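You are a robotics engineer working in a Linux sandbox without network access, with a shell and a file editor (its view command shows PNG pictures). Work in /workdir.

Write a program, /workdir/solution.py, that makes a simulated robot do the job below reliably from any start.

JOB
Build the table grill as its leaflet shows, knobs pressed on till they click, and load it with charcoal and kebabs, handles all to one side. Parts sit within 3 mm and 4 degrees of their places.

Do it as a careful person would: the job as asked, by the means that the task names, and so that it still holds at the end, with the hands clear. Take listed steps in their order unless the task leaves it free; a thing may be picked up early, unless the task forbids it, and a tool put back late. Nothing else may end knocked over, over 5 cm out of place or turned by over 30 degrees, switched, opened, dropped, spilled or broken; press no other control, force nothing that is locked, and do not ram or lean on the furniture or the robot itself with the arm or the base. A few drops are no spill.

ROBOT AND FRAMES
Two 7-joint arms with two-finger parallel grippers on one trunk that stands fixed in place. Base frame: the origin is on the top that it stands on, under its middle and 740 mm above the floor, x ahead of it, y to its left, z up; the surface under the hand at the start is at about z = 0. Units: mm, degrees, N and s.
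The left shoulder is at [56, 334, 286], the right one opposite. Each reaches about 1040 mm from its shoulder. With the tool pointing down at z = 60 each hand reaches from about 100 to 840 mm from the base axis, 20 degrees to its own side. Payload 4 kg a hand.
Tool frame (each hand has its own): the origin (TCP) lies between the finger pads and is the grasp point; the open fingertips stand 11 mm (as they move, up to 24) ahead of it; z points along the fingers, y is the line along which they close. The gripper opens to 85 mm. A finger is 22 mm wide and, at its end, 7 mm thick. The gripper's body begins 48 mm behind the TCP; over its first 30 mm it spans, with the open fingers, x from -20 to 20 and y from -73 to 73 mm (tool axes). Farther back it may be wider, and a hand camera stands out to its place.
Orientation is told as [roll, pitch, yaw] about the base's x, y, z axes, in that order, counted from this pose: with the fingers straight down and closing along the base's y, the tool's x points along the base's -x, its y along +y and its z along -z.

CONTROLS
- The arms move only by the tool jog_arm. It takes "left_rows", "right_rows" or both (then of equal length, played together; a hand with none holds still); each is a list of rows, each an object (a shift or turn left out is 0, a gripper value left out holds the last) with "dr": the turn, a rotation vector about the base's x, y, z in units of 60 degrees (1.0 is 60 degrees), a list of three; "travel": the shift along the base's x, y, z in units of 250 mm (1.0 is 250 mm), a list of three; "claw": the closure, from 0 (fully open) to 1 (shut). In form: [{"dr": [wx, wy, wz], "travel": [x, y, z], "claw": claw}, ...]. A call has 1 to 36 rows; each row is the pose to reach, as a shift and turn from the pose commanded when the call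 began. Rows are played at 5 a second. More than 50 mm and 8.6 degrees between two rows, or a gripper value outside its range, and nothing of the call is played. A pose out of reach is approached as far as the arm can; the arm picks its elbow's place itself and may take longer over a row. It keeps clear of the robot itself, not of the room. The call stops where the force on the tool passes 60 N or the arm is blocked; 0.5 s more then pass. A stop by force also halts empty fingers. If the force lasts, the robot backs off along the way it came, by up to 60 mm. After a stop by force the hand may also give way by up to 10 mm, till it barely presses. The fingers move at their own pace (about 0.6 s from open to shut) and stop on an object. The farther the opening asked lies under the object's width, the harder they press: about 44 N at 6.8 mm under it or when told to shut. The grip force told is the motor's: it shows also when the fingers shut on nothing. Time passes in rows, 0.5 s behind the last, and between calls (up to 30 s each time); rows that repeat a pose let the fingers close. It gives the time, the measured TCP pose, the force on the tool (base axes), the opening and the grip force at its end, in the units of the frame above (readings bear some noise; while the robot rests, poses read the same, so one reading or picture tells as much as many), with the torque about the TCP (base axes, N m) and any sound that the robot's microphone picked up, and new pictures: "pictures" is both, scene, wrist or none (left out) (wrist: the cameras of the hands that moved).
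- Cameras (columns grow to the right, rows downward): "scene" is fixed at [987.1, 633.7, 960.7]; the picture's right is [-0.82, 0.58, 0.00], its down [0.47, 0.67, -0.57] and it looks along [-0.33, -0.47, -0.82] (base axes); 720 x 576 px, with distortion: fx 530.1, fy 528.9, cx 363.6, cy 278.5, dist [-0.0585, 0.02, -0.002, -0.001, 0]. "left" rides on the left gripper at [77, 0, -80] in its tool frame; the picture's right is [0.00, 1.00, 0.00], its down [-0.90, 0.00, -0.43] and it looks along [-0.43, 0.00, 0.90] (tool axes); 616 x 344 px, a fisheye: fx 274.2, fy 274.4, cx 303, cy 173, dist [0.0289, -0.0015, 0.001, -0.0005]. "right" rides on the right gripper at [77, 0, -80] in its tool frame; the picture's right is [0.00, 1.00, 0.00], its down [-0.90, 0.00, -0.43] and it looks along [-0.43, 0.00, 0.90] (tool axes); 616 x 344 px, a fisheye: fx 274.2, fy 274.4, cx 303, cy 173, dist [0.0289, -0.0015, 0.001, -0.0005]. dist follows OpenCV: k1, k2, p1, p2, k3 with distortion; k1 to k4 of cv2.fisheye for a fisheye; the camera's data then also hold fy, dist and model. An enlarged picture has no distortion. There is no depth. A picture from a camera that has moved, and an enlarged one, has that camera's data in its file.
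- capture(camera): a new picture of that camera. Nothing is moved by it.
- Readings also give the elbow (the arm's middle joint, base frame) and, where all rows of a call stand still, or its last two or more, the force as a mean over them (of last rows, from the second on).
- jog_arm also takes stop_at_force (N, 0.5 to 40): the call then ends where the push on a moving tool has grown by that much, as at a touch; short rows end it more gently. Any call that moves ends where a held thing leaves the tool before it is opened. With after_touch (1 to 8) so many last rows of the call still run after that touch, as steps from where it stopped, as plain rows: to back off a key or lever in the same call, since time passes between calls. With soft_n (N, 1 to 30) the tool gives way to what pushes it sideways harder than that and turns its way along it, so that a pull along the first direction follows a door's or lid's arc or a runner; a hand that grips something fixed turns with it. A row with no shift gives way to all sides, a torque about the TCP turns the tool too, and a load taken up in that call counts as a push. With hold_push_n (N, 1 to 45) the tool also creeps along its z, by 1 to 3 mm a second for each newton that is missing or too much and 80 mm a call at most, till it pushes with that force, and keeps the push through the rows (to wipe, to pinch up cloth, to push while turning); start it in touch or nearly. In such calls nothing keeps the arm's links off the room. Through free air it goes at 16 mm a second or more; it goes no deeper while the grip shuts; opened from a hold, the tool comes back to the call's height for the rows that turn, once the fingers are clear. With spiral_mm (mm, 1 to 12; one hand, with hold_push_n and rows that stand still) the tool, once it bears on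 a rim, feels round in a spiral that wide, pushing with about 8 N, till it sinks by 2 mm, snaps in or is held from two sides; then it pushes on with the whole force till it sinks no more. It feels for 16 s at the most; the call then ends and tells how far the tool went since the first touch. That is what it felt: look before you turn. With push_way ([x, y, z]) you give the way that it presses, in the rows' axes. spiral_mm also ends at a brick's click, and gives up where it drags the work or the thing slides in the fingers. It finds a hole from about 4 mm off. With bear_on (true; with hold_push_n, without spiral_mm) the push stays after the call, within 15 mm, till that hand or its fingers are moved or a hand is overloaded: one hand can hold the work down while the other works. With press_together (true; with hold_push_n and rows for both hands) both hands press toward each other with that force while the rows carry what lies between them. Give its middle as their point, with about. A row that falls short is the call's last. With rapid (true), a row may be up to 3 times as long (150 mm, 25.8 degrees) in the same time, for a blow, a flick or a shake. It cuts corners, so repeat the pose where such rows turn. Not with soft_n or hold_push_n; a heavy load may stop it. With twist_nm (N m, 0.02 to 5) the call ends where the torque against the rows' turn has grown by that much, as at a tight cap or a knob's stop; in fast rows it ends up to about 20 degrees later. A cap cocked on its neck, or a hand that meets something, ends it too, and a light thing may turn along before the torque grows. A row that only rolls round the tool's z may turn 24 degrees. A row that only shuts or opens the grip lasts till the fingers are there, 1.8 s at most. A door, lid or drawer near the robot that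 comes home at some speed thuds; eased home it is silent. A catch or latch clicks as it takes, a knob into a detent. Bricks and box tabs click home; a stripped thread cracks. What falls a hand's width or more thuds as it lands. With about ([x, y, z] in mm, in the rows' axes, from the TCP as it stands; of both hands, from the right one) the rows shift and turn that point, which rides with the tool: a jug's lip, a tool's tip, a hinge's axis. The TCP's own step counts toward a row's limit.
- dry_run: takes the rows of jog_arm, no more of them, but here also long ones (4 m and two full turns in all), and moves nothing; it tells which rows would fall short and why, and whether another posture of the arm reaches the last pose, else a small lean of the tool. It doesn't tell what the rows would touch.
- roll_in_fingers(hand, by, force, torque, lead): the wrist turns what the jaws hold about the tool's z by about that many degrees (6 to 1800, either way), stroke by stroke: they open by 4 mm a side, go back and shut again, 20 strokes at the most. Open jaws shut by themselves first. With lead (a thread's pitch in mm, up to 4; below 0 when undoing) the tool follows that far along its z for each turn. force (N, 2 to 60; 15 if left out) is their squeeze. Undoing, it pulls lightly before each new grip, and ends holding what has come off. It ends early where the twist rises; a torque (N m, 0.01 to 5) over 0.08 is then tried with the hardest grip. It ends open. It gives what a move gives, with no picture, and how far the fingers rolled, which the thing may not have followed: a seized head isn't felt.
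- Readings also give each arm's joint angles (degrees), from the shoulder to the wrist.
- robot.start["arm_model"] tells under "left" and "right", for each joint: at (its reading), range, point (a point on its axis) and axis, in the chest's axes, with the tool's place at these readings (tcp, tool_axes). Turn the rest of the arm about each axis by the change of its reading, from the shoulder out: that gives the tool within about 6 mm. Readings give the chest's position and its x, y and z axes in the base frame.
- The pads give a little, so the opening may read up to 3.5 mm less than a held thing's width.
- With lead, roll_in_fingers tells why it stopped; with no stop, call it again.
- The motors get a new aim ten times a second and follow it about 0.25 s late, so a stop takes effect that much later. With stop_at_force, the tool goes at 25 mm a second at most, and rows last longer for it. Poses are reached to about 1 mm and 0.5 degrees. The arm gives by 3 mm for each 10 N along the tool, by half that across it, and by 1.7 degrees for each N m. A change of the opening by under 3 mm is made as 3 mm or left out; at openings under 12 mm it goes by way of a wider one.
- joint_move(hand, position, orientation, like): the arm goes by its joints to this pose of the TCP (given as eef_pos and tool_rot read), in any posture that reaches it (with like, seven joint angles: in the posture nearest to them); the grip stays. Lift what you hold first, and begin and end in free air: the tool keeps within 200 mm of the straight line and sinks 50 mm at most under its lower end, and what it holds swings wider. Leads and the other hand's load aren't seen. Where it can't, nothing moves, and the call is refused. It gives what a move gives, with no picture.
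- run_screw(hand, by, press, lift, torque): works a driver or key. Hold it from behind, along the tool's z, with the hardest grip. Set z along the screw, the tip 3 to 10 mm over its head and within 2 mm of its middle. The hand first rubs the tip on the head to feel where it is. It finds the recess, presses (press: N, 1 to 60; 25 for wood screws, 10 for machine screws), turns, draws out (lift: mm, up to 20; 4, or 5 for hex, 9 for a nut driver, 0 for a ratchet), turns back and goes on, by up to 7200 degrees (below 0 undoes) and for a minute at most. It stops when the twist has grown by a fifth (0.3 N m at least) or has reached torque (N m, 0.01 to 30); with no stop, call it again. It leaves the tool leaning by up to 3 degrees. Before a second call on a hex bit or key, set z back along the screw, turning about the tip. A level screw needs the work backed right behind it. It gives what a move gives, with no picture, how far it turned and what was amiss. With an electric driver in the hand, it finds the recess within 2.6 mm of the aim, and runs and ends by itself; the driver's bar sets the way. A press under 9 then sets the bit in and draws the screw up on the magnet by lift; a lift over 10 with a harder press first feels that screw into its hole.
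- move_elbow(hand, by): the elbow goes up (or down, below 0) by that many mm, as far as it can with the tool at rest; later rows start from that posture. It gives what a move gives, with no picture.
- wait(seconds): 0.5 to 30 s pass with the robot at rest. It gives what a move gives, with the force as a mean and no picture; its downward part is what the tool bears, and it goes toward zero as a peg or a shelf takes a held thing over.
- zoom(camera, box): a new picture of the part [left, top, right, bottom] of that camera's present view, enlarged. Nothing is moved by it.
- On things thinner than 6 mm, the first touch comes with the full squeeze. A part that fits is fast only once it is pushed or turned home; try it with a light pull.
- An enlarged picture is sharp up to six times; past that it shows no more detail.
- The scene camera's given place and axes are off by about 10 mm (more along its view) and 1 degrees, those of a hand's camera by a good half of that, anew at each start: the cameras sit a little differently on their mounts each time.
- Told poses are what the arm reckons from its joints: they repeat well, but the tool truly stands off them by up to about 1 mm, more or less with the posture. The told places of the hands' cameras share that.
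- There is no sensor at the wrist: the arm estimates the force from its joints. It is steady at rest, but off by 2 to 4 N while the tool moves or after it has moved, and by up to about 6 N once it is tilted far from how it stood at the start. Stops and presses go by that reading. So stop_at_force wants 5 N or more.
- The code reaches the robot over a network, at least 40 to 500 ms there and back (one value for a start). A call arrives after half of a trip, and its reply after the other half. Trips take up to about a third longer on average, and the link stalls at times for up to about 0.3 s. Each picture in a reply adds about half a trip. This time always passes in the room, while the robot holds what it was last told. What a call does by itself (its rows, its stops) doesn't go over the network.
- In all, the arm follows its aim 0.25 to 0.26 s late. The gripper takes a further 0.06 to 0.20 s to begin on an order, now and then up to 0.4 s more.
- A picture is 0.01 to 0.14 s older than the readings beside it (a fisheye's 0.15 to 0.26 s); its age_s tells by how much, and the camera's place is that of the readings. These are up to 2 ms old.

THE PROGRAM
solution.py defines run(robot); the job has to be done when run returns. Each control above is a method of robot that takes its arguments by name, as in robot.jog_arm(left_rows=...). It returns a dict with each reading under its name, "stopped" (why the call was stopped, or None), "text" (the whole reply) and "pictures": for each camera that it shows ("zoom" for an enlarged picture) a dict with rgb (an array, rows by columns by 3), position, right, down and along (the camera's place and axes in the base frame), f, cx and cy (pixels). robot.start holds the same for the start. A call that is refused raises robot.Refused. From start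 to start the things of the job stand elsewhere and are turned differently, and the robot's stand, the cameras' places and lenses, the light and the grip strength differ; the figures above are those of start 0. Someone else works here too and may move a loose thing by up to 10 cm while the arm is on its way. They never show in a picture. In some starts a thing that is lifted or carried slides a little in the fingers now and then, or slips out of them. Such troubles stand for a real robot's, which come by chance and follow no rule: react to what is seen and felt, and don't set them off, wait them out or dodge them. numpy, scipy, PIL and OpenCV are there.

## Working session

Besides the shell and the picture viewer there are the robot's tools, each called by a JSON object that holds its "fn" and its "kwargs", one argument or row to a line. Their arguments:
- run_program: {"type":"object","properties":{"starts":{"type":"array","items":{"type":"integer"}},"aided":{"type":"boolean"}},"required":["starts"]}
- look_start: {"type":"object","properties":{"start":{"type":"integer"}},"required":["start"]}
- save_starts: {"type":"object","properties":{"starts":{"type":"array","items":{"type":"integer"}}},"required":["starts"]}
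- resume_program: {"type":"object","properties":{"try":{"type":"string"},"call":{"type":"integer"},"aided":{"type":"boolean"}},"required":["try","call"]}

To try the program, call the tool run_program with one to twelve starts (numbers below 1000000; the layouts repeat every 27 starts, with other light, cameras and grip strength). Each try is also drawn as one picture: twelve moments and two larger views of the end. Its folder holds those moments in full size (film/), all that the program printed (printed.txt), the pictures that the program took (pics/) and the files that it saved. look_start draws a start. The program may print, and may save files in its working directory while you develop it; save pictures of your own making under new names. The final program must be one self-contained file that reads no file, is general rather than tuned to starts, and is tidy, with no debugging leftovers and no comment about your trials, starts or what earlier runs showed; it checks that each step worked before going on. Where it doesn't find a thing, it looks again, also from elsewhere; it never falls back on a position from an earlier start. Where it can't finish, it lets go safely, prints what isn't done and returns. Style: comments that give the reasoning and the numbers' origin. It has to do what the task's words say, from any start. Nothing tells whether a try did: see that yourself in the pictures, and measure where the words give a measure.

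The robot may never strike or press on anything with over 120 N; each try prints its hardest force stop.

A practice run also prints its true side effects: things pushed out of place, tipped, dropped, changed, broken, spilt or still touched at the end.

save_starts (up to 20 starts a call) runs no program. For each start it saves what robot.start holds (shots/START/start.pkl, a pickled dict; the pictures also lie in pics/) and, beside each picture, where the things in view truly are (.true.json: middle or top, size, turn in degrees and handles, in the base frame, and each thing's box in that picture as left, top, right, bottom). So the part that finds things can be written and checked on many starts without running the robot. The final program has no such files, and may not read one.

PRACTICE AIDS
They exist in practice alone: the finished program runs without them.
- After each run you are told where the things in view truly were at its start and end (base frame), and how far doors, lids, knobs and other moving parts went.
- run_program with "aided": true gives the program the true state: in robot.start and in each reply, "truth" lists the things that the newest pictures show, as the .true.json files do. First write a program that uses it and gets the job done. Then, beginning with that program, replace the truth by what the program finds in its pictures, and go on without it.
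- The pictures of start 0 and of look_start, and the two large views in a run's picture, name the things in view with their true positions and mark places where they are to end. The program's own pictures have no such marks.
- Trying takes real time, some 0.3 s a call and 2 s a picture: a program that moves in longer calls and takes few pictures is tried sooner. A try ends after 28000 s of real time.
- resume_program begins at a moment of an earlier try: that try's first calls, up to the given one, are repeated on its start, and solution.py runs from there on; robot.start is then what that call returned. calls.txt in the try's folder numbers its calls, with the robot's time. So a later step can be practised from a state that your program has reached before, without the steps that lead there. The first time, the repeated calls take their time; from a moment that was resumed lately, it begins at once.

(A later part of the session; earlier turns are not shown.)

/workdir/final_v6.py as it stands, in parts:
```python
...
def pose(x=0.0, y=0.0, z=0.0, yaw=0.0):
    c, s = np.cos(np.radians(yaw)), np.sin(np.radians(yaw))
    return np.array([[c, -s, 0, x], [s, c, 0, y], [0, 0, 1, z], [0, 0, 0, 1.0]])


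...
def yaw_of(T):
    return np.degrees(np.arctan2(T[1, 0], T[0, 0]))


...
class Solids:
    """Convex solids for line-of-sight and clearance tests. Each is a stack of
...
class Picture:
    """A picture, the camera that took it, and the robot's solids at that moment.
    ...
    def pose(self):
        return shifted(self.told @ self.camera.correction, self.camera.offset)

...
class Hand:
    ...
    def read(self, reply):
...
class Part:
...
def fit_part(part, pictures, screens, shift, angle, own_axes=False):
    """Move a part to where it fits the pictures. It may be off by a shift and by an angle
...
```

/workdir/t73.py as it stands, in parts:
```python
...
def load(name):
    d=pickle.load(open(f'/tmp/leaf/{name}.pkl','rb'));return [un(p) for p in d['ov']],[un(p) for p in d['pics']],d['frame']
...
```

{"fn": "run_program", "kwargs": {
  "starts": [124,125,126,127,128,129]
}}

```text
start 124: the program ran to its end; ended at 972 s after 442 calls; force stops 0; side effects: none; picture: runs/049_start124/film.png
truly, at the start (base frame, mm): black grill frame middle [551.0, 62.0, 60.0], turned 89.0 degrees; steel ash pan middle [693.0, -214.0, 10.0], turned 77.0 degrees; iron coal grate middle [463.0, 441.0, 13.0], turned -131.0 degrees; long grill wall middle [477.0, -215.0, 55.0], turned 91.0 degrees; short grill wall middle [561.0, -214.0, 55.0], turned 91.0 degrees; long grill wall middle [435.0, -216.0, 55.0], turned 91.0 degrees; short grill wall middle [519.0, -215.0, 55.0], turned 91.0 degrees; charcoal briquette middle [779.0, -47.0, 14.0], turned 109.0 degrees; charcoal briquette middle [678.0, 43.0, 14.0], turned -118.0 degrees; charcoal briquette middle [820.0, 83.0, 14.0], turned -176.0 degrees; charcoal briquette middle [793.0, 160.0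, 14.0], turned 75.0 degrees; charcoal briquette middle [696.0, 136.0, 14.0], turned 147.0 degrees; seekh kebab middle [716.0, 338.0, 16.0], turned 92.0 degrees; seekh kebab middle [714.0, 394.0, 16.0], turned 92.0 degrees; seekh kebab middle [712.0, 450.0, 16.0], turned 92.0 degrees; seekh kebab middle [710.0, 506.0, 16.0], turned 92.0 degrees
truly, at the end (base frame, mm): black grill frame middle [551.0, 62.0, 60.0], turned 89.0 degrees; steel ash pan middle [551.0, 62.0, 28.0], turned 89.0 degrees; iron coal grate middle [552.0, 62.0, 45.0], turned 89.0 degrees; long grill wall middle [486.0, 63.0, 63.0], turned -91.0 degrees; short grill wall middle [549.0, -62.0, 63.0], turned 179.0 degrees; long grill wall middle [616.0, 61.0, 63.0], turned 89.0 degrees; short grill wall middle [553.0, 187.0, 63.0], turned -1.0 degrees; charcoal briquette middle [552.0, 147.0, 56.0], turned 89.0 degrees; charcoal briquette middle [551.0, 21.0, 56.0], turned -91.0 degrees; charcoal briquette middle [550.0, 62.0, 56.0], turned 89.0 degrees; charcoal briquette middle [553.0, 104.0, 56.0], turned -91.0 degrees; charcoal briquette middle [550.0, -21.0, 56.0], turned 89.0 degrees; seekh kebab middle [570.0, -13.0, 98.0], turned 89.0 degrees; seekh kebab middle [571.0, 86.0, 98.0], turned 89.0 degrees; seekh kebab middle [572.0, 137.0, 98.0], turned 89.0 degrees; seekh kebab middle [571.0, 38.0, 98.0], turned 89.0 degrees
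Trouble: the right arm was stopped in row 4 (right hand): the held thing left the tool
Trouble: the left arm was stopped in row 4 (left hand): the held thing left the tool
The grill is built and loaded.

start 125: the program ran to its end; ended at 1158 s after 479 calls; force stops 0; side effects: none; picture: runs/049_start125/film.png
truly, at the start (base frame, mm): black grill frame middle [541.0, 96.0, 60.0], turned 90.0 degrees; steel ash pan middle [715.0, -226.0, 10.0], turned 96.0 degrees; iron coal grate middle [395.0, 445.0, 13.0], turned -2.0 degrees; long grill wall middle [520.0, -220.0, 55.0], turned 85.0 degrees; short grill wall middle [603.0, -227.0, 55.0], turned 85.0 degrees; long grill wall middle [478.0, -217.0, 55.0], turned 85.0 degrees; short grill wall middle [562.0, -224.0, 55.0], turned 85.0 degrees; charcoal briquette middle [762.0, -50.0, 14.0], turned -94.0 degrees; charcoal briquette middle [823.0, 157.0, 14.0], turned -85.0 degrees; charcoal briquette middle [767.0, 50.0, 14.0], turned -108.0 degrees; charcoal briquette middle [690.0, 172.0, 14.0], turned -118.0 degrees; charcoal briquette middle [760.0, 241.0, 14.0], turned 90.0 degrees; seekh kebab middle [686.0, 309.0, 16.0], turned 89.0 degrees; seekh kebab middle [687.0, 365.0, 16.0], turned 89.0 degrees; seekh kebab middle [689.0, 421.0, 16.0], turned 89.0 degrees; seekh kebab middle [690.0, 477.0, 16.0], turned 89.0 degrees
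truly, at the end (base frame, mm): black grill frame middle [541.0, 96.0, 60.0], turned 90.0 degrees; steel ash pan middle [541.0, 97.0, 28.0], turned -89.0 degrees; iron coal grate middle [541.0, 96.0, 45.0], turned -90.0 degrees; long grill wall middle [606.0, 98.0, 63.0], turned 91.0 degrees; short grill wall middle [603.0, -227.0, 55.0], turned 85.0 degrees; long grill wall middle [414.0, -212.0, 13.0], turned 92.0 degrees; short grill wall middle [561.0, -224.0, 55.0], turned 85.0 degrees; charcoal briquette middle [762.0, -50.0, 14.0], turned -94.0 degrees; charcoal briquette middle [823.0, 157.0, 14.0], turned -85.0 degrees; charcoal briquette middle [767.0, 50.0, 14.0], turned -108.0 degrees; charcoal briquette middle [690.0, 172.0, 14.0], turned -118.0 degrees; charcoal briquette middle [760.0, 241.0, 14.0], turned 90.0 degrees; seekh kebab middle [686.0, 309.0, 16.0], turned 89.0 degrees; seekh kebab middle [687.0, 365.0, 16.0], turned 89.0 degrees; seekh kebab middle [689.0, 421.0, 16.0], turned 89.0 degrees; seekh kebab middle [690.0, 477.0, 16.0], turned 89.0 degrees
Trouble: a pan isn't where it was
Trouble: the right arm was stopped in row 4 (right hand): the held thing left the tool
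Trouble: no hand can bring a long wall to its place
Trouble: no hand can bring a long wall to its place
Trouble: no hand can bring a long wall to its place
Trouble: no hand can bring a long wall to its place
Trouble: no hand can bring a long wall to its place
Trouble: no hand can bring a long wall to its place
Trouble: the right arm was stopped in row 12 (right hand): the arm was blocked (upper arm on something outside)
Trouble: no hand can bring a long wall to its place
Trouble: no hand can bring a long wall to its place
Trouble: no hand can bring a long wall to its place
Not done: 1 x long wall, 2 x short wall, 4 x knob, 5 x briquette, 4 x kebab

start 126: the program ran to its end; ended at 799 s after 366 calls; force stops 0; side effects: none; picture: runs/049_start126/film.png
truly, at the start (base frame, mm): black grill frame middle [550.0, 80.0, 60.0], turned 90.0 degrees; steel ash pan middle [729.0, -219.0, 10.0], turned 98.0 degrees; iron coal grate middle [431.0, 423.0, 13.0], turned 166.0 degrees; long grill wall middle [438.0, -243.0, 55.0], turned 93.0 degrees; short grill wall middle [522.0, -238.0, 55.0], turned 93.0 degrees; long grill wall middle [397.0, -246.0, 55.0], turned 93.0 degrees; short grill wall middle [480.0, -241.0, 55.0], turned 93.0 degrees; charcoal briquette middle [741.0, -49.0, 14.0], turned 85.0 degrees; charcoal briquette middle [726.0, 64.0, 14.0], turned -1.0 degrees; charcoal briquette middle [695.0, 192.0, 14.0], turned -49.0 degrees; charcoal briquette middle [769.0, 162.0, 14.0], turned 10.0 degrees; charcoal briquette middle [793.0, 87.0, 14.0], turned -65.0 degrees; seekh kebab middle [701.0, 287.0, 16.0], turned 87.0 degrees; seekh kebab middle [704.0, 343.0, 16.0], turned 87.0 degrees; seekh kebab middle [707.0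, 399.0, 16.0], turned 87.0 degrees; seekh kebab middle [710.0, 455.0, 16.0], turned 87.0 degrees
truly, at the end (base frame, mm): black grill frame middle [550.0, 80.0, 60.0], turned 90.0 degrees; steel ash pan middle [550.0, 80.0, 28.0], turned 90.0 degrees; iron coal grate middle [551.0, 80.0, 45.0], turned -90.0 degrees; long grill wall middle [615.0, 81.0, 63.0], turned 90.0 degrees; short grill wall middle [550.0, -44.0, 63.0], turned -180.0 degrees; long grill wall middle [484.0, 80.0, 63.0], turned -90.0 degrees; short grill wall middle [550.0, 205.0, 63.0], turned 180.0 degrees; charcoal briquette middle [551.0, 122.0, 56.0], turned -90.0 degrees; charcoal briquette middle [549.0, 164.0, 56.0], turned 90.0 degrees; charcoal briquette middle [550.0, -4.0, 56.0], turned -90.0 degrees; charcoal briquette middle [551.0, 39.0, 56.0], turned -90.0 degrees; charcoal briquette middle [550.0, 80.0, 56.0], turned -90.0 degrees; seekh kebab middle [570.0, 56.0, 98.0], turned 90.0 degrees; seekh kebab middle [571.0, 155.0, 98.0], turned 90.0 degrees; seekh kebab middle [570.0, 5.0, 98.0], turned 90.0 degrees; seekh kebab middle [570.0, 105.0, 98.0], turned 90.0 degrees
The grill is built and loaded.

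start 127: the program ran to its end; ended at 1092 s after 432 calls; force stops 0; side effects: none; picture: runs/049_start127/film.png
truly, at the start (base frame, mm): black grill frame middle [481.0, 75.0, 60.0], turned -104.0 degrees; steel ash pan middle [782.0, -239.0, 10.0], turned 89.0 degrees; iron coal grate middle [433.0, 362.0, 13.0], turned 91.0 degrees; long grill wall middle [578.0, -248.0, 55.0], turned 88.0 degrees; short grill wall middle [662.0, -252.0, 55.0], turned 88.0 degrees; long grill wall middle [536.0, -247.0, 55.0], turned 88.0 degrees; short grill wall middle [620.0, -250.0, 55.0], turned 88.0 degrees; charcoal briquette middle [663.0, -49.0, 14.0], turned 70.0 degrees; charcoal briquette middle [814.0, 100.0, 14.0], turned -36.0 degrees; charcoal briquette middle [738.0, 100.0, 14.0], turned -83.0 degrees; charcoal briquette middle [684.0, 221.0, 14.0], turned 79.0 degrees; charcoal briquette middle [785.0, 177.0, 14.0], turned 67.0 degrees; seekh kebab middle [693.0, 316.0, 16.0], turned 88.0 degrees; seekh kebab middle [695.0, 372.0, 16.0], turned 88.0 degrees; seekh kebab middle [697.0, 428.0, 16.0], turned 88.0 degrees; seekh kebab middle [699.0, 484.0, 16.0], turned 88.0 degrees
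truly, at the end (base frame, mm): black grill frame middle [481.0, 75.0, 60.0], turned -104.0 degrees; steel ash pan middle [482.0, 75.0, 28.0], turned 76.0 degrees; iron coal grate middle [481.0, 76.0, 45.0], turned 76.0 degrees; long grill wall middle [418.0, 92.0, 63.0], turned -104.0 degrees; short grill wall middle [512.0, 197.0, 63.0], turned 166.0 degrees; long grill wall middle [545.0, 60.0, 63.0], turned -104.0 degrees; short grill wall middle [450.0, -46.0, 63.0], turned 166.0 degrees; charcoal briquette middle [461.0, -6.0, 56.0], turned 76.0 degrees; charcoal briquette middle [502.0, 157.0, 56.0], turned 76.0 degrees; charcoal briquette middle [481.0, 76.0, 56.0], turned -104.0 degrees; charcoal briquette middle [471.0, 35.0, 56.0], turned -104.0 degrees; charcoal briquette middle [493.0, 116.0, 56.0], turned 76.0 degrees; seekh kebab middle [495.0, 46.0, 98.0], turned 75.0 degrees; seekh kebab middle [483.0, -2.0, 98.0], turned 76.0 degrees; seekh kebab middle [519.0, 144.0, 98.0], turned 76.0 degrees; seekh kebab middle [507.0, 95.0, 98.0], turned 73.0 degrees
Trouble: a grate isn't where it was
Trouble: the left arm was stopped in row 4 (left hand): the held thing left the tool
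The grill is built and loaded.

start 128: the program ran to its end; ended at 918 s after 364 calls; force stops 0; side effects: none; picture: runs/049_start128/film.png
truly, at the start (base frame, mm): black grill frame middle [550.0, 80.0, 60.0], turned 90.0 degrees; steel ash pan middle [717.0, -277.0, 10.0], turned 88.0 degrees; iron coal grate middle [365.0, 427.0, 13.0], turned -166.0 degrees; long grill wall middle [526.0, -210.0, 55.0], turned 83.0 degrees; short grill wall middle [610.0, -221.0, 55.0], turned 83.0 degrees; long grill wall middle [485.0, -205.0, 55.0], turned 83.0 degrees; short grill wall middle [568.0, -215.0, 55.0], turned 83.0 degrees; charcoal briquette middle [802.0, -159.0, 14.0], turned -175.0 degrees; charcoal briquette middle [727.0, -87.0, 14.0], turned 46.0 degrees; charcoal briquette middle [783.0, 64.0, 14.0], turned -164.0 degrees; charcoal briquette middle [801.0, 221.0, 14.0], turned 104.0 degrees; charcoal briquette middle [472.0, 267.0, 14.0], turned -35.0 degrees; seekh kebab middle [667.0, 332.0, 16.0], turned 81.0 degrees; seekh kebab middle [676.0, 388.0, 16.0], turned 81.0 degrees; seekh kebab middle [685.0, 443.0, 16.0], turned 81.0 degrees; seekh kebab middle [693.0, 498.0, 16.0], turned 81.0 degrees
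truly, at the end (base frame, mm): black grill frame middle [550.0, 80.0, 60.0], turned 90.0 degrees; steel ash pan middle [550.0, 80.0, 28.0], turned 90.0 degrees; iron coal grate middle [550.0, 80.0, 45.0], turned 90.0 degrees; long grill wall middle [485.0, 80.0, 63.0], turned -90.0 degrees; short grill wall middle [549.0, 205.0, 63.0], turned 0.0 degrees; long grill wall middle [615.0, 80.0, 63.0], turned 90.0 degrees; short grill wall middle [550.0, -45.0, 63.0], turned 180.0 degrees; charcoal briquette middle [550.0, 80.0, 56.0], turned -90.0 degrees; charcoal briquette middle [550.0, 164.0, 56.0], turned 90.0 degrees; charcoal briquette middle [550.0, -3.0, 56.0], turned 91.0 degrees; charcoal briquette middle [550.0, 121.0, 56.0], turned -90.0 degrees; charcoal briquette middle [550.0, 38.0, 56.0], turned -90.0 degrees; seekh kebab middle [570.0, 154.0, 98.0], turned 90.0 degrees; seekh kebab middle [570.0, 5.0, 98.0], turned 90.0 degrees; seekh kebab middle [570.0, 56.0, 98.0], turned 90.0 degrees; seekh kebab middle [570.0, 104.0, 98.0], turned 90.0 degrees
The grill is built and loaded.

start 129: the program ran to its end; ended at 794 s after 360 calls; force stops 0; side effects: none; picture: runs/049_start129/film.png
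truly, at the start (base frame, mm): black grill frame middle [542.0, 57.0, 60.0], turned 91.0 degrees; steel ash pan middle [671.0, -263.0, 10.0], turned 88.0 degrees; iron coal grate middle [344.0, 423.0, 13.0], turned -179.0 degrees; long grill wall middle [458.0, -248.0, 55.0], turned 87.0 degrees; short grill wall middle [542.0, -253.0, 55.0], turned 87.0 degrees; long grill wall middle [416.0, -246.0, 55.0], turned 87.0 degrees; short grill wall middle [500.0, -251.0, 55.0], turned 87.0 degrees; charcoal briquette middle [738.0, -81.0, 14.0], turned -14.0 degrees; charcoal briquette middle [787.0, 1.0, 14.0], turned 168.0 degrees; charcoal briquette middle [673.0, 208.0, 14.0], turned -31.0 degrees; charcoal briquette middle [717.0, -6.0, 14.0], turned 169.0 degrees; charcoal briquette middle [766.0, 241.0, 14.0], turned 78.0 degrees; seekh kebab middle [687.0, 338.0, 16.0], turned 96.0 degrees; seekh kebab middle [681.0, 394.0, 16.0], turned 96.0 degrees; seekh kebab middle [675.0, 450.0, 16.0], turned 96.0 degrees; seekh kebab middle [669.0, 505.0, 16.0], turned 96.0 degrees
truly, at the end (base frame, mm): black grill frame middle [542.0, 57.0, 60.0], turned 91.0 degrees; steel ash pan middle [542.0, 57.0, 28.0], turned 91.0 degrees; iron coal grate middle [542.0, 57.0, 45.0], turned -89.0 degrees; long grill wall middle [477.0, 56.0, 63.0], turned -89.0 degrees; short grill wall middle [544.0, -67.0, 63.0], turned -179.0 degrees; long grill wall middle [607.0, 58.0, 63.0], turned 91.0 degrees; short grill wall middle [540.0, 182.0, 63.0], turned 1.0 degrees; charcoal briquette middle [542.0, 99.0, 56.0], turned 91.0 degrees; charcoal briquette middle [541.0, 57.0, 56.0], turned 91.0 degrees; charcoal briquette middle [543.0, -27.0, 56.0], turned 91.0 degrees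; charcoal briquette middle [543.0, 15.0, 56.0], turned 91.0 degrees; charcoal briquette middle [541.0, 141.0, 56.0], turned 90.0 degrees; seekh kebab middle [561.0, 83.0, 98.0], turned 91.0 degrees; seekh kebab middle [563.0, -17.0, 98.0], turned 91.0 degrees; seekh kebab middle [562.0, 133.0, 98.0], turned 91.0 degrees; seekh kebab middle [562.0, 33.0, 98.0], turned 91.0 degrees
The grill is built and loaded.
```

```bash
cd /workdir; ls runs/049_start125 runs/049_start125/film; ls runs/049_start125/pics | wc -l; cat runs/049_start125/calls.txt | sed -n '108,160p' | tr '\n' ';'
```

```text
runs/049_start125:
calls.txt
film
film.png
pics
printed.txt
solution.py

runs/049_start125/film:
00_0s.png
01_40s.png
02_76s.png
03_133s.png
04_209s.png
05_266s.png
06_381s.png
07_473s.png
08_656s.png
09_923s.png
10_1028s.png
11_1158s.png
428
108 261.2 s jog_arm;109 265.7 s jog_arm;110 265.8 s zoom;111 269.2 s jog_arm;112 269.3 s zoom;113 270.8 s jog_arm;114 276.0 s jog_arm;115 276.1 s zoom;116 276.3 s zoom;117 278.1 s jog_arm;118 285.8 s jog_arm;119 287.0 s jog_arm;120 288.2 s jog_arm;121 288.4 s zoom;122 288.6 s zoom;123 293.7 s jog_arm;124 300.2 s jog_arm;125 300.3 s zoom;126 303.6 s jog_arm;127 303.8 s zoom;128 305.3 s jog_arm;129 306.9 s jog_arm;130 307.9 s jog_arm;131 308.9 s jog_arm;132 315.2 s jog_arm;133 321.2 s jog_arm;134 321.3 s capture;135 324.6 s jog_arm;136 324.8 s capture;137 332.6 s jog_arm;138 332.7 s capture;139 336.1 s jog_arm;140 336.2 s capture;141 339.5 s jog_arm;142 345.0 s jog_arm;143 345.1 s capture;144 348.9 s jog_arm;145 349.0 s capture;146 356.6 s jog_arm;147 356.8 s capture;148 360.1 s jog_arm;149 360.4 s capture;150 363.6 s jog_arm;151 363.7 s zoom;152 377.8 s jog_arm;153 377.9 s zoom;154 378.1 s capture;155 381.2 s jog_arm;156 381.4 s zoom;157 381.6 s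 capture;158 384.7 s jog_arm;159 384.8 s zoom;160 385.0 s capture;
```

View /workdir/runs/049_start125/film.png

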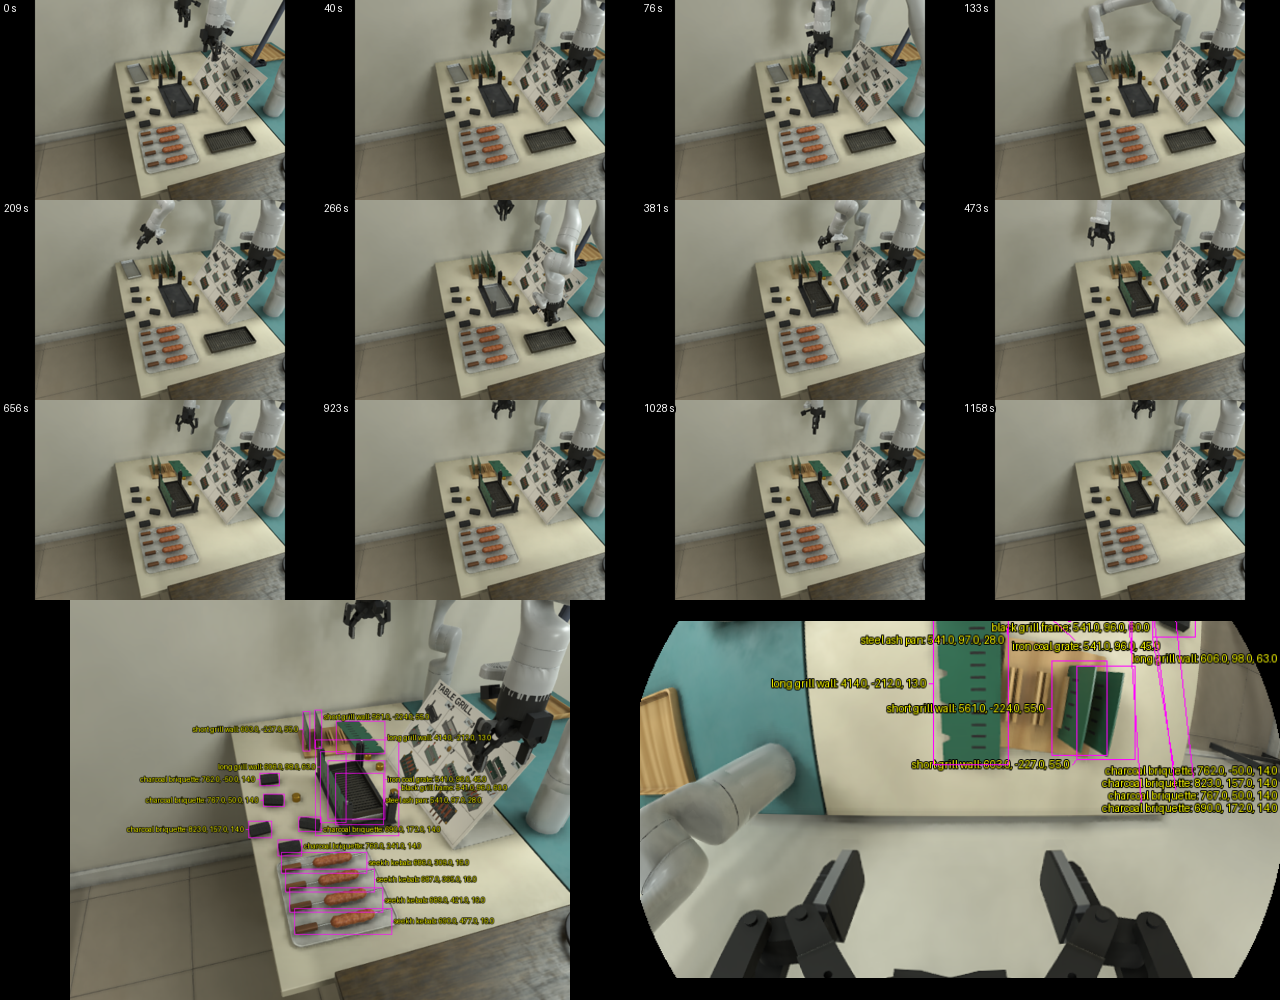

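```bash
cd /workdir; grep -n "move_elbow\|joint_move" runs/049_start125/calls.txt; n=$(grep "move_elbow" runs/049_start125/calls.txt | head -1 | cut -d' ' -f1); sed -n "$((n-22)),$((n+4))p" runs/049_start125/calls.txt | tr '\n' ';'; echo; grep -l "upper arm" runs/0[34]*/printed.txt; ls runs/049_start125/pics | tail -150 | grep png | tr '\n' ' '
```

```text
2:2 3.2 s joint_move
54:54 129.8 s joint_move
74:74 170.9 s joint_move
90:90 215.9 s joint_move
162:162 391.9 s joint_move
184:184 434.2 s joint_move
195:195 462.8 s joint_move
273:273 639.6 s joint_move
281:281 659.9 s joint_move
283:283 667.9 s move_elbow
284:284 676.7 s joint_move
295:295 704.4 s joint_move
305:305 727.0 s joint_move
321:321 766.1 s joint_move
334:334 801.2 s joint_move
371:371 886.8 s joint_move
377:377 908.9 s joint_move
379:379 913.5 s move_elbow
383:383 919.6 s joint_move
428:428 1027.7 s joint_move
261 611.1 s capture;262 618.7 s jog_arm;263 618.8 s capture;264 621.9 s jog_arm;265 622.0 s zoom;266 632.8 s jog_arm;267 632.9 s zoom;268 633.1 s capture;269 636.2 s jog_arm;270 636.3 s zoom;271 636.5 s capture;272 637.7 s jog_arm;273 639.6 s joint_move;274 647.5 s jog_arm;275 652.9 s jog_arm;276 653.0 s zoom;277 653.2 s capture;278 656.4 s jog_arm;279 657.4 s jog_arm;280 658.5 s jog_arm;281 659.9 s joint_move;282 667.0 s jog_arm;283 667.9 s move_elbow;284 676.7 s joint_move;285 682.0 s jog_arm;286 682.1 s capture;287 685.6 s jog_arm;
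runs/049_start125/printed.txt
351_zoom.png 352_right.png 354_zoom.png 355_right.png 357_zoom.png 358_right.png 365_left.png 368_left.png 370_left.png 372_left.png 375_right.png 379_right.png 381_right.png 383_right.png 385_zoom.png 388_zoom.png 389_right.png 391_zoom.png 392_right.png 394_zoom.png 395_right.png 400_left.png 402_left.png 404_left.png 406_left.png 410_right.png 412_right.png 414_right.png 418_right.png 420_zoom.png 432_left.png 434_left.png 436_left.png 438_left.png 441_right.png 443_right.png 445_right.png 447_right.png 449_zoom.png 452_zoom.png 453_right.png 455_zoom.png 456_right.png 458_zoom.png 459_right.png 464_left.png 466_left.png 468_left.png 470_left.png 473_right.png 478_right.png 480_right.png 482_right.png 484_zoom.png 486_zoom.png 487_right.png 489_zoom.png 490_right.png 492_zoom.png 493_right.png 499_left.png 501_left.png 503_left.png 505_left.png 508_right.png 510_right.png 512_right.png 514_right.png 516_zoom.png 518_zoom.png 519_right.png 522_zoom.png 523_right.png 525_zoom.png 526_right.png 
```

```bash
cd /workdir; for d in runs/03[3-9]* runs/04[0-7]*; do f=$d/dev.log; [ -f $f ] && awk -v d=$d '/PICK/{k=$3" "$4} /TROUBLE.*left the tool|TROUBLE.*slipped/{print d,k}' $f; done | awk '{print $2, ($3=="wall"?"wall":"")}' | sort | uniq -c; ls -d runs/03[3-9]* runs/04[0-7]* | wc -l;  for d in runs/0[2-4]*; do f=$d/dev.log; [ -f $f ] && awk -v d=$d '/PICK/{k=$3" "$4} /TROUBLE.*left the tool|TROUBLE.*slipped/{if (k~/wall/) print d,$1,k}' $f; done
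```

```text
     10 grate 
      3 kebab 
     12 knob 
      3 pan 
      2 short wall
71
runs/024_start19 274 short wall
runs/028_start54 167 short wall
runs/029_start58 373 short wall
runs/030_start66 89 long wall
runs/030_start66 142 long wall
runs/034_start44 124 short wall
runs/036_start78 192 short wall
```

```bash
cd /workdir; python - <<'E'
import cv2,numpy as np
d='runs/049_start125/pics/'
ims=[cv2.imread(d+f) for f in ('351_zoom.png','354_zoom.png','357_zoom.png','388_zoom.png','391_zoom.png','394_zoom.png')]
ims=[cv2.resize(i,(600,int(600*i.shape[0]/i.shape[1]))) for i in ims];H=max(i.shape[0] for i in ims)
ims=[np.pad(i,((0,H-i.shape[0]),(0,0),(0,0))) for i in ims]
cv2.imwrite('view/v.png',np.vstack([np.hstack(ims[:3]),np.hstack(ims[3:])]))
E
```

```text
(no output)
```

View /workdir/view/v.png

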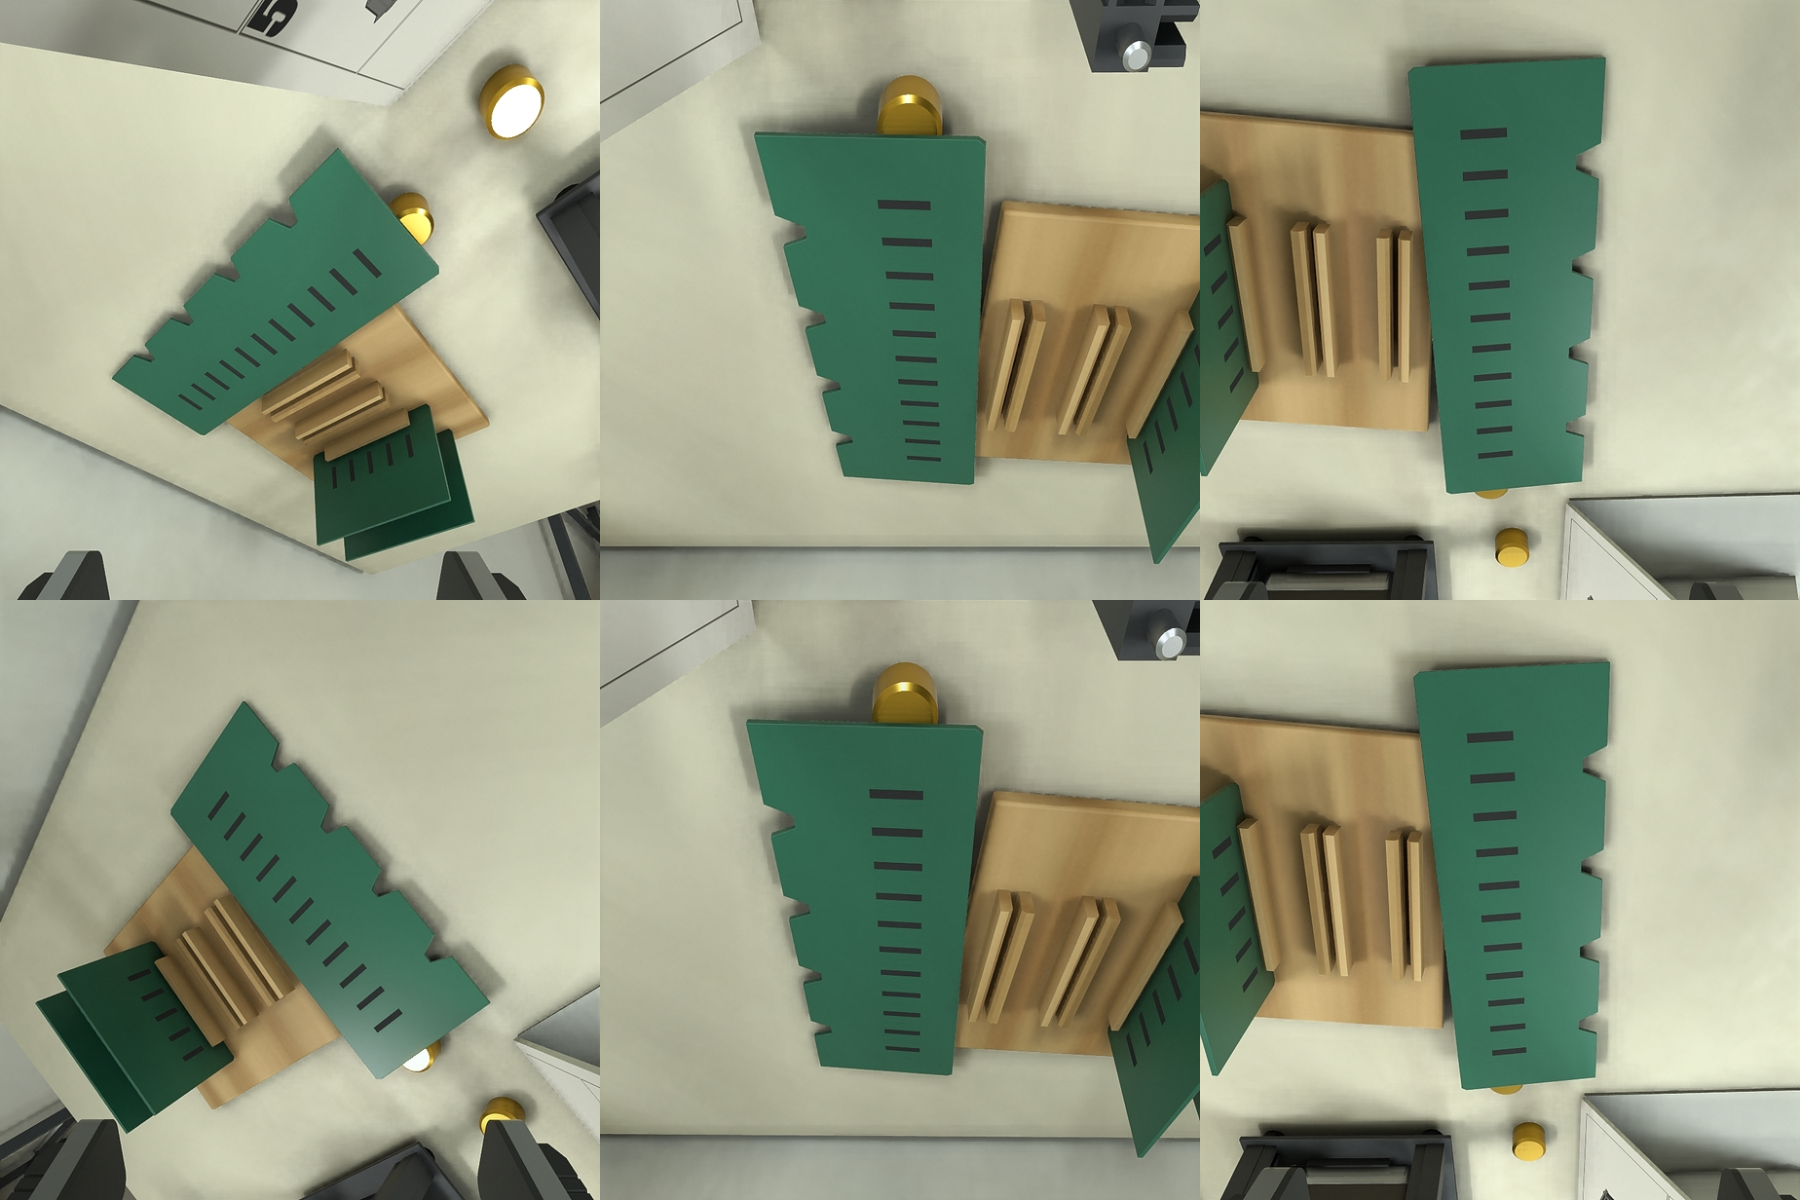

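```bash
cd /workdir; ls runs/049_start127/pics | grep zoom.png | tail -4; python - <<'E'
import cv2,numpy as np,glob
fs=sorted(glob.glob('runs/049_start127/pics/*zoom.png'))[-3:]
ims=[cv2.imread(f) for f in fs]
ims=[cv2.resize(i,(660,int(660*i.shape[0]/i.shape[1]))) for i in ims];H=max(i.shape[0] for i in ims)
ims=[np.pad(i,((0,H-i.shape[0]),(0,0),(0,0))) for i in ims]
cv2.imwrite('view/v.png',np.hstack(ims))
E
```

```text
469_zoom.png
471_zoom.png
475_zoom.png
478_zoom.png
```

View /workdir/view/v.png

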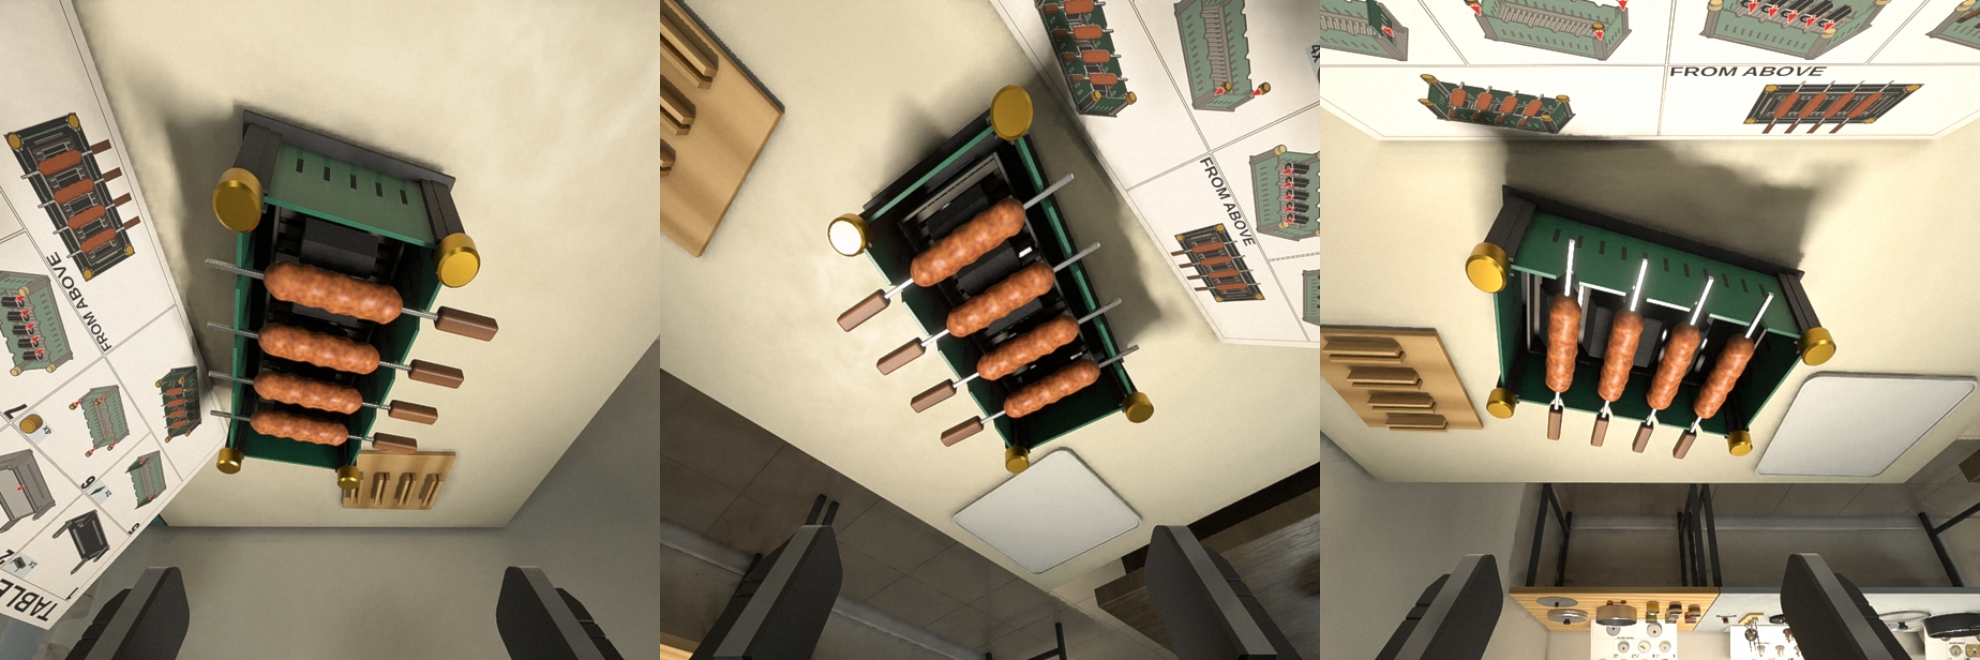

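```bash
cd /workdir; cat > t87.py <<'E'
import json,cv2,numpy as np,glob,types
exec(open('final_v6.py').read())
fs=sorted(glob.glob('runs/049_start127/pics/*zoom.png'))[-3:]
cam=types.SimpleNamespace(correction=np.eye(4),offset=np.zeros(3))
for f in fs:
    d=json.load(open(f[:-4]+'.json'));d['rgb']=cv2.imread(f)[:,:,::-1];p=Picture(d,cam)
    out=[]
    for u in (-75,-25,25,75):
        best=None
        for dx in (-8,0,8):
          for dy in (-8,0,8):
            k=Part('kebab',pose(481+dx,75.5+dy,0,76)@pose(u,0,86,-90))
            for s in (5,1.5): fit=fit_part(k,[p],Solids(),(s,s,0),(0,0,s/2))
            if best is None or fit.support>best[0]: best=fit.support,yaw_of(k.pose)+90
        out.append('%.1f (%.2f)'%best[::-1])
    print(f[-12:],*out)
E
python t87.py
```

```text
471_zoom.png 76.0 (0.89) 75.7 (0.91) 75.6 (0.92) 76.4 (0.89)
475_zoom.png 75.4 (0.94) 75.1 (0.94) 75.0 (0.93) 75.7 (0.94)
478_zoom.png 75.4 (0.97) 75.0 (0.94) 74.9 (0.94) 75.6 (0.95)
```

```bash
cd /workdir; cmp solution.py final_v6.py && echo same
```

```text
same
```

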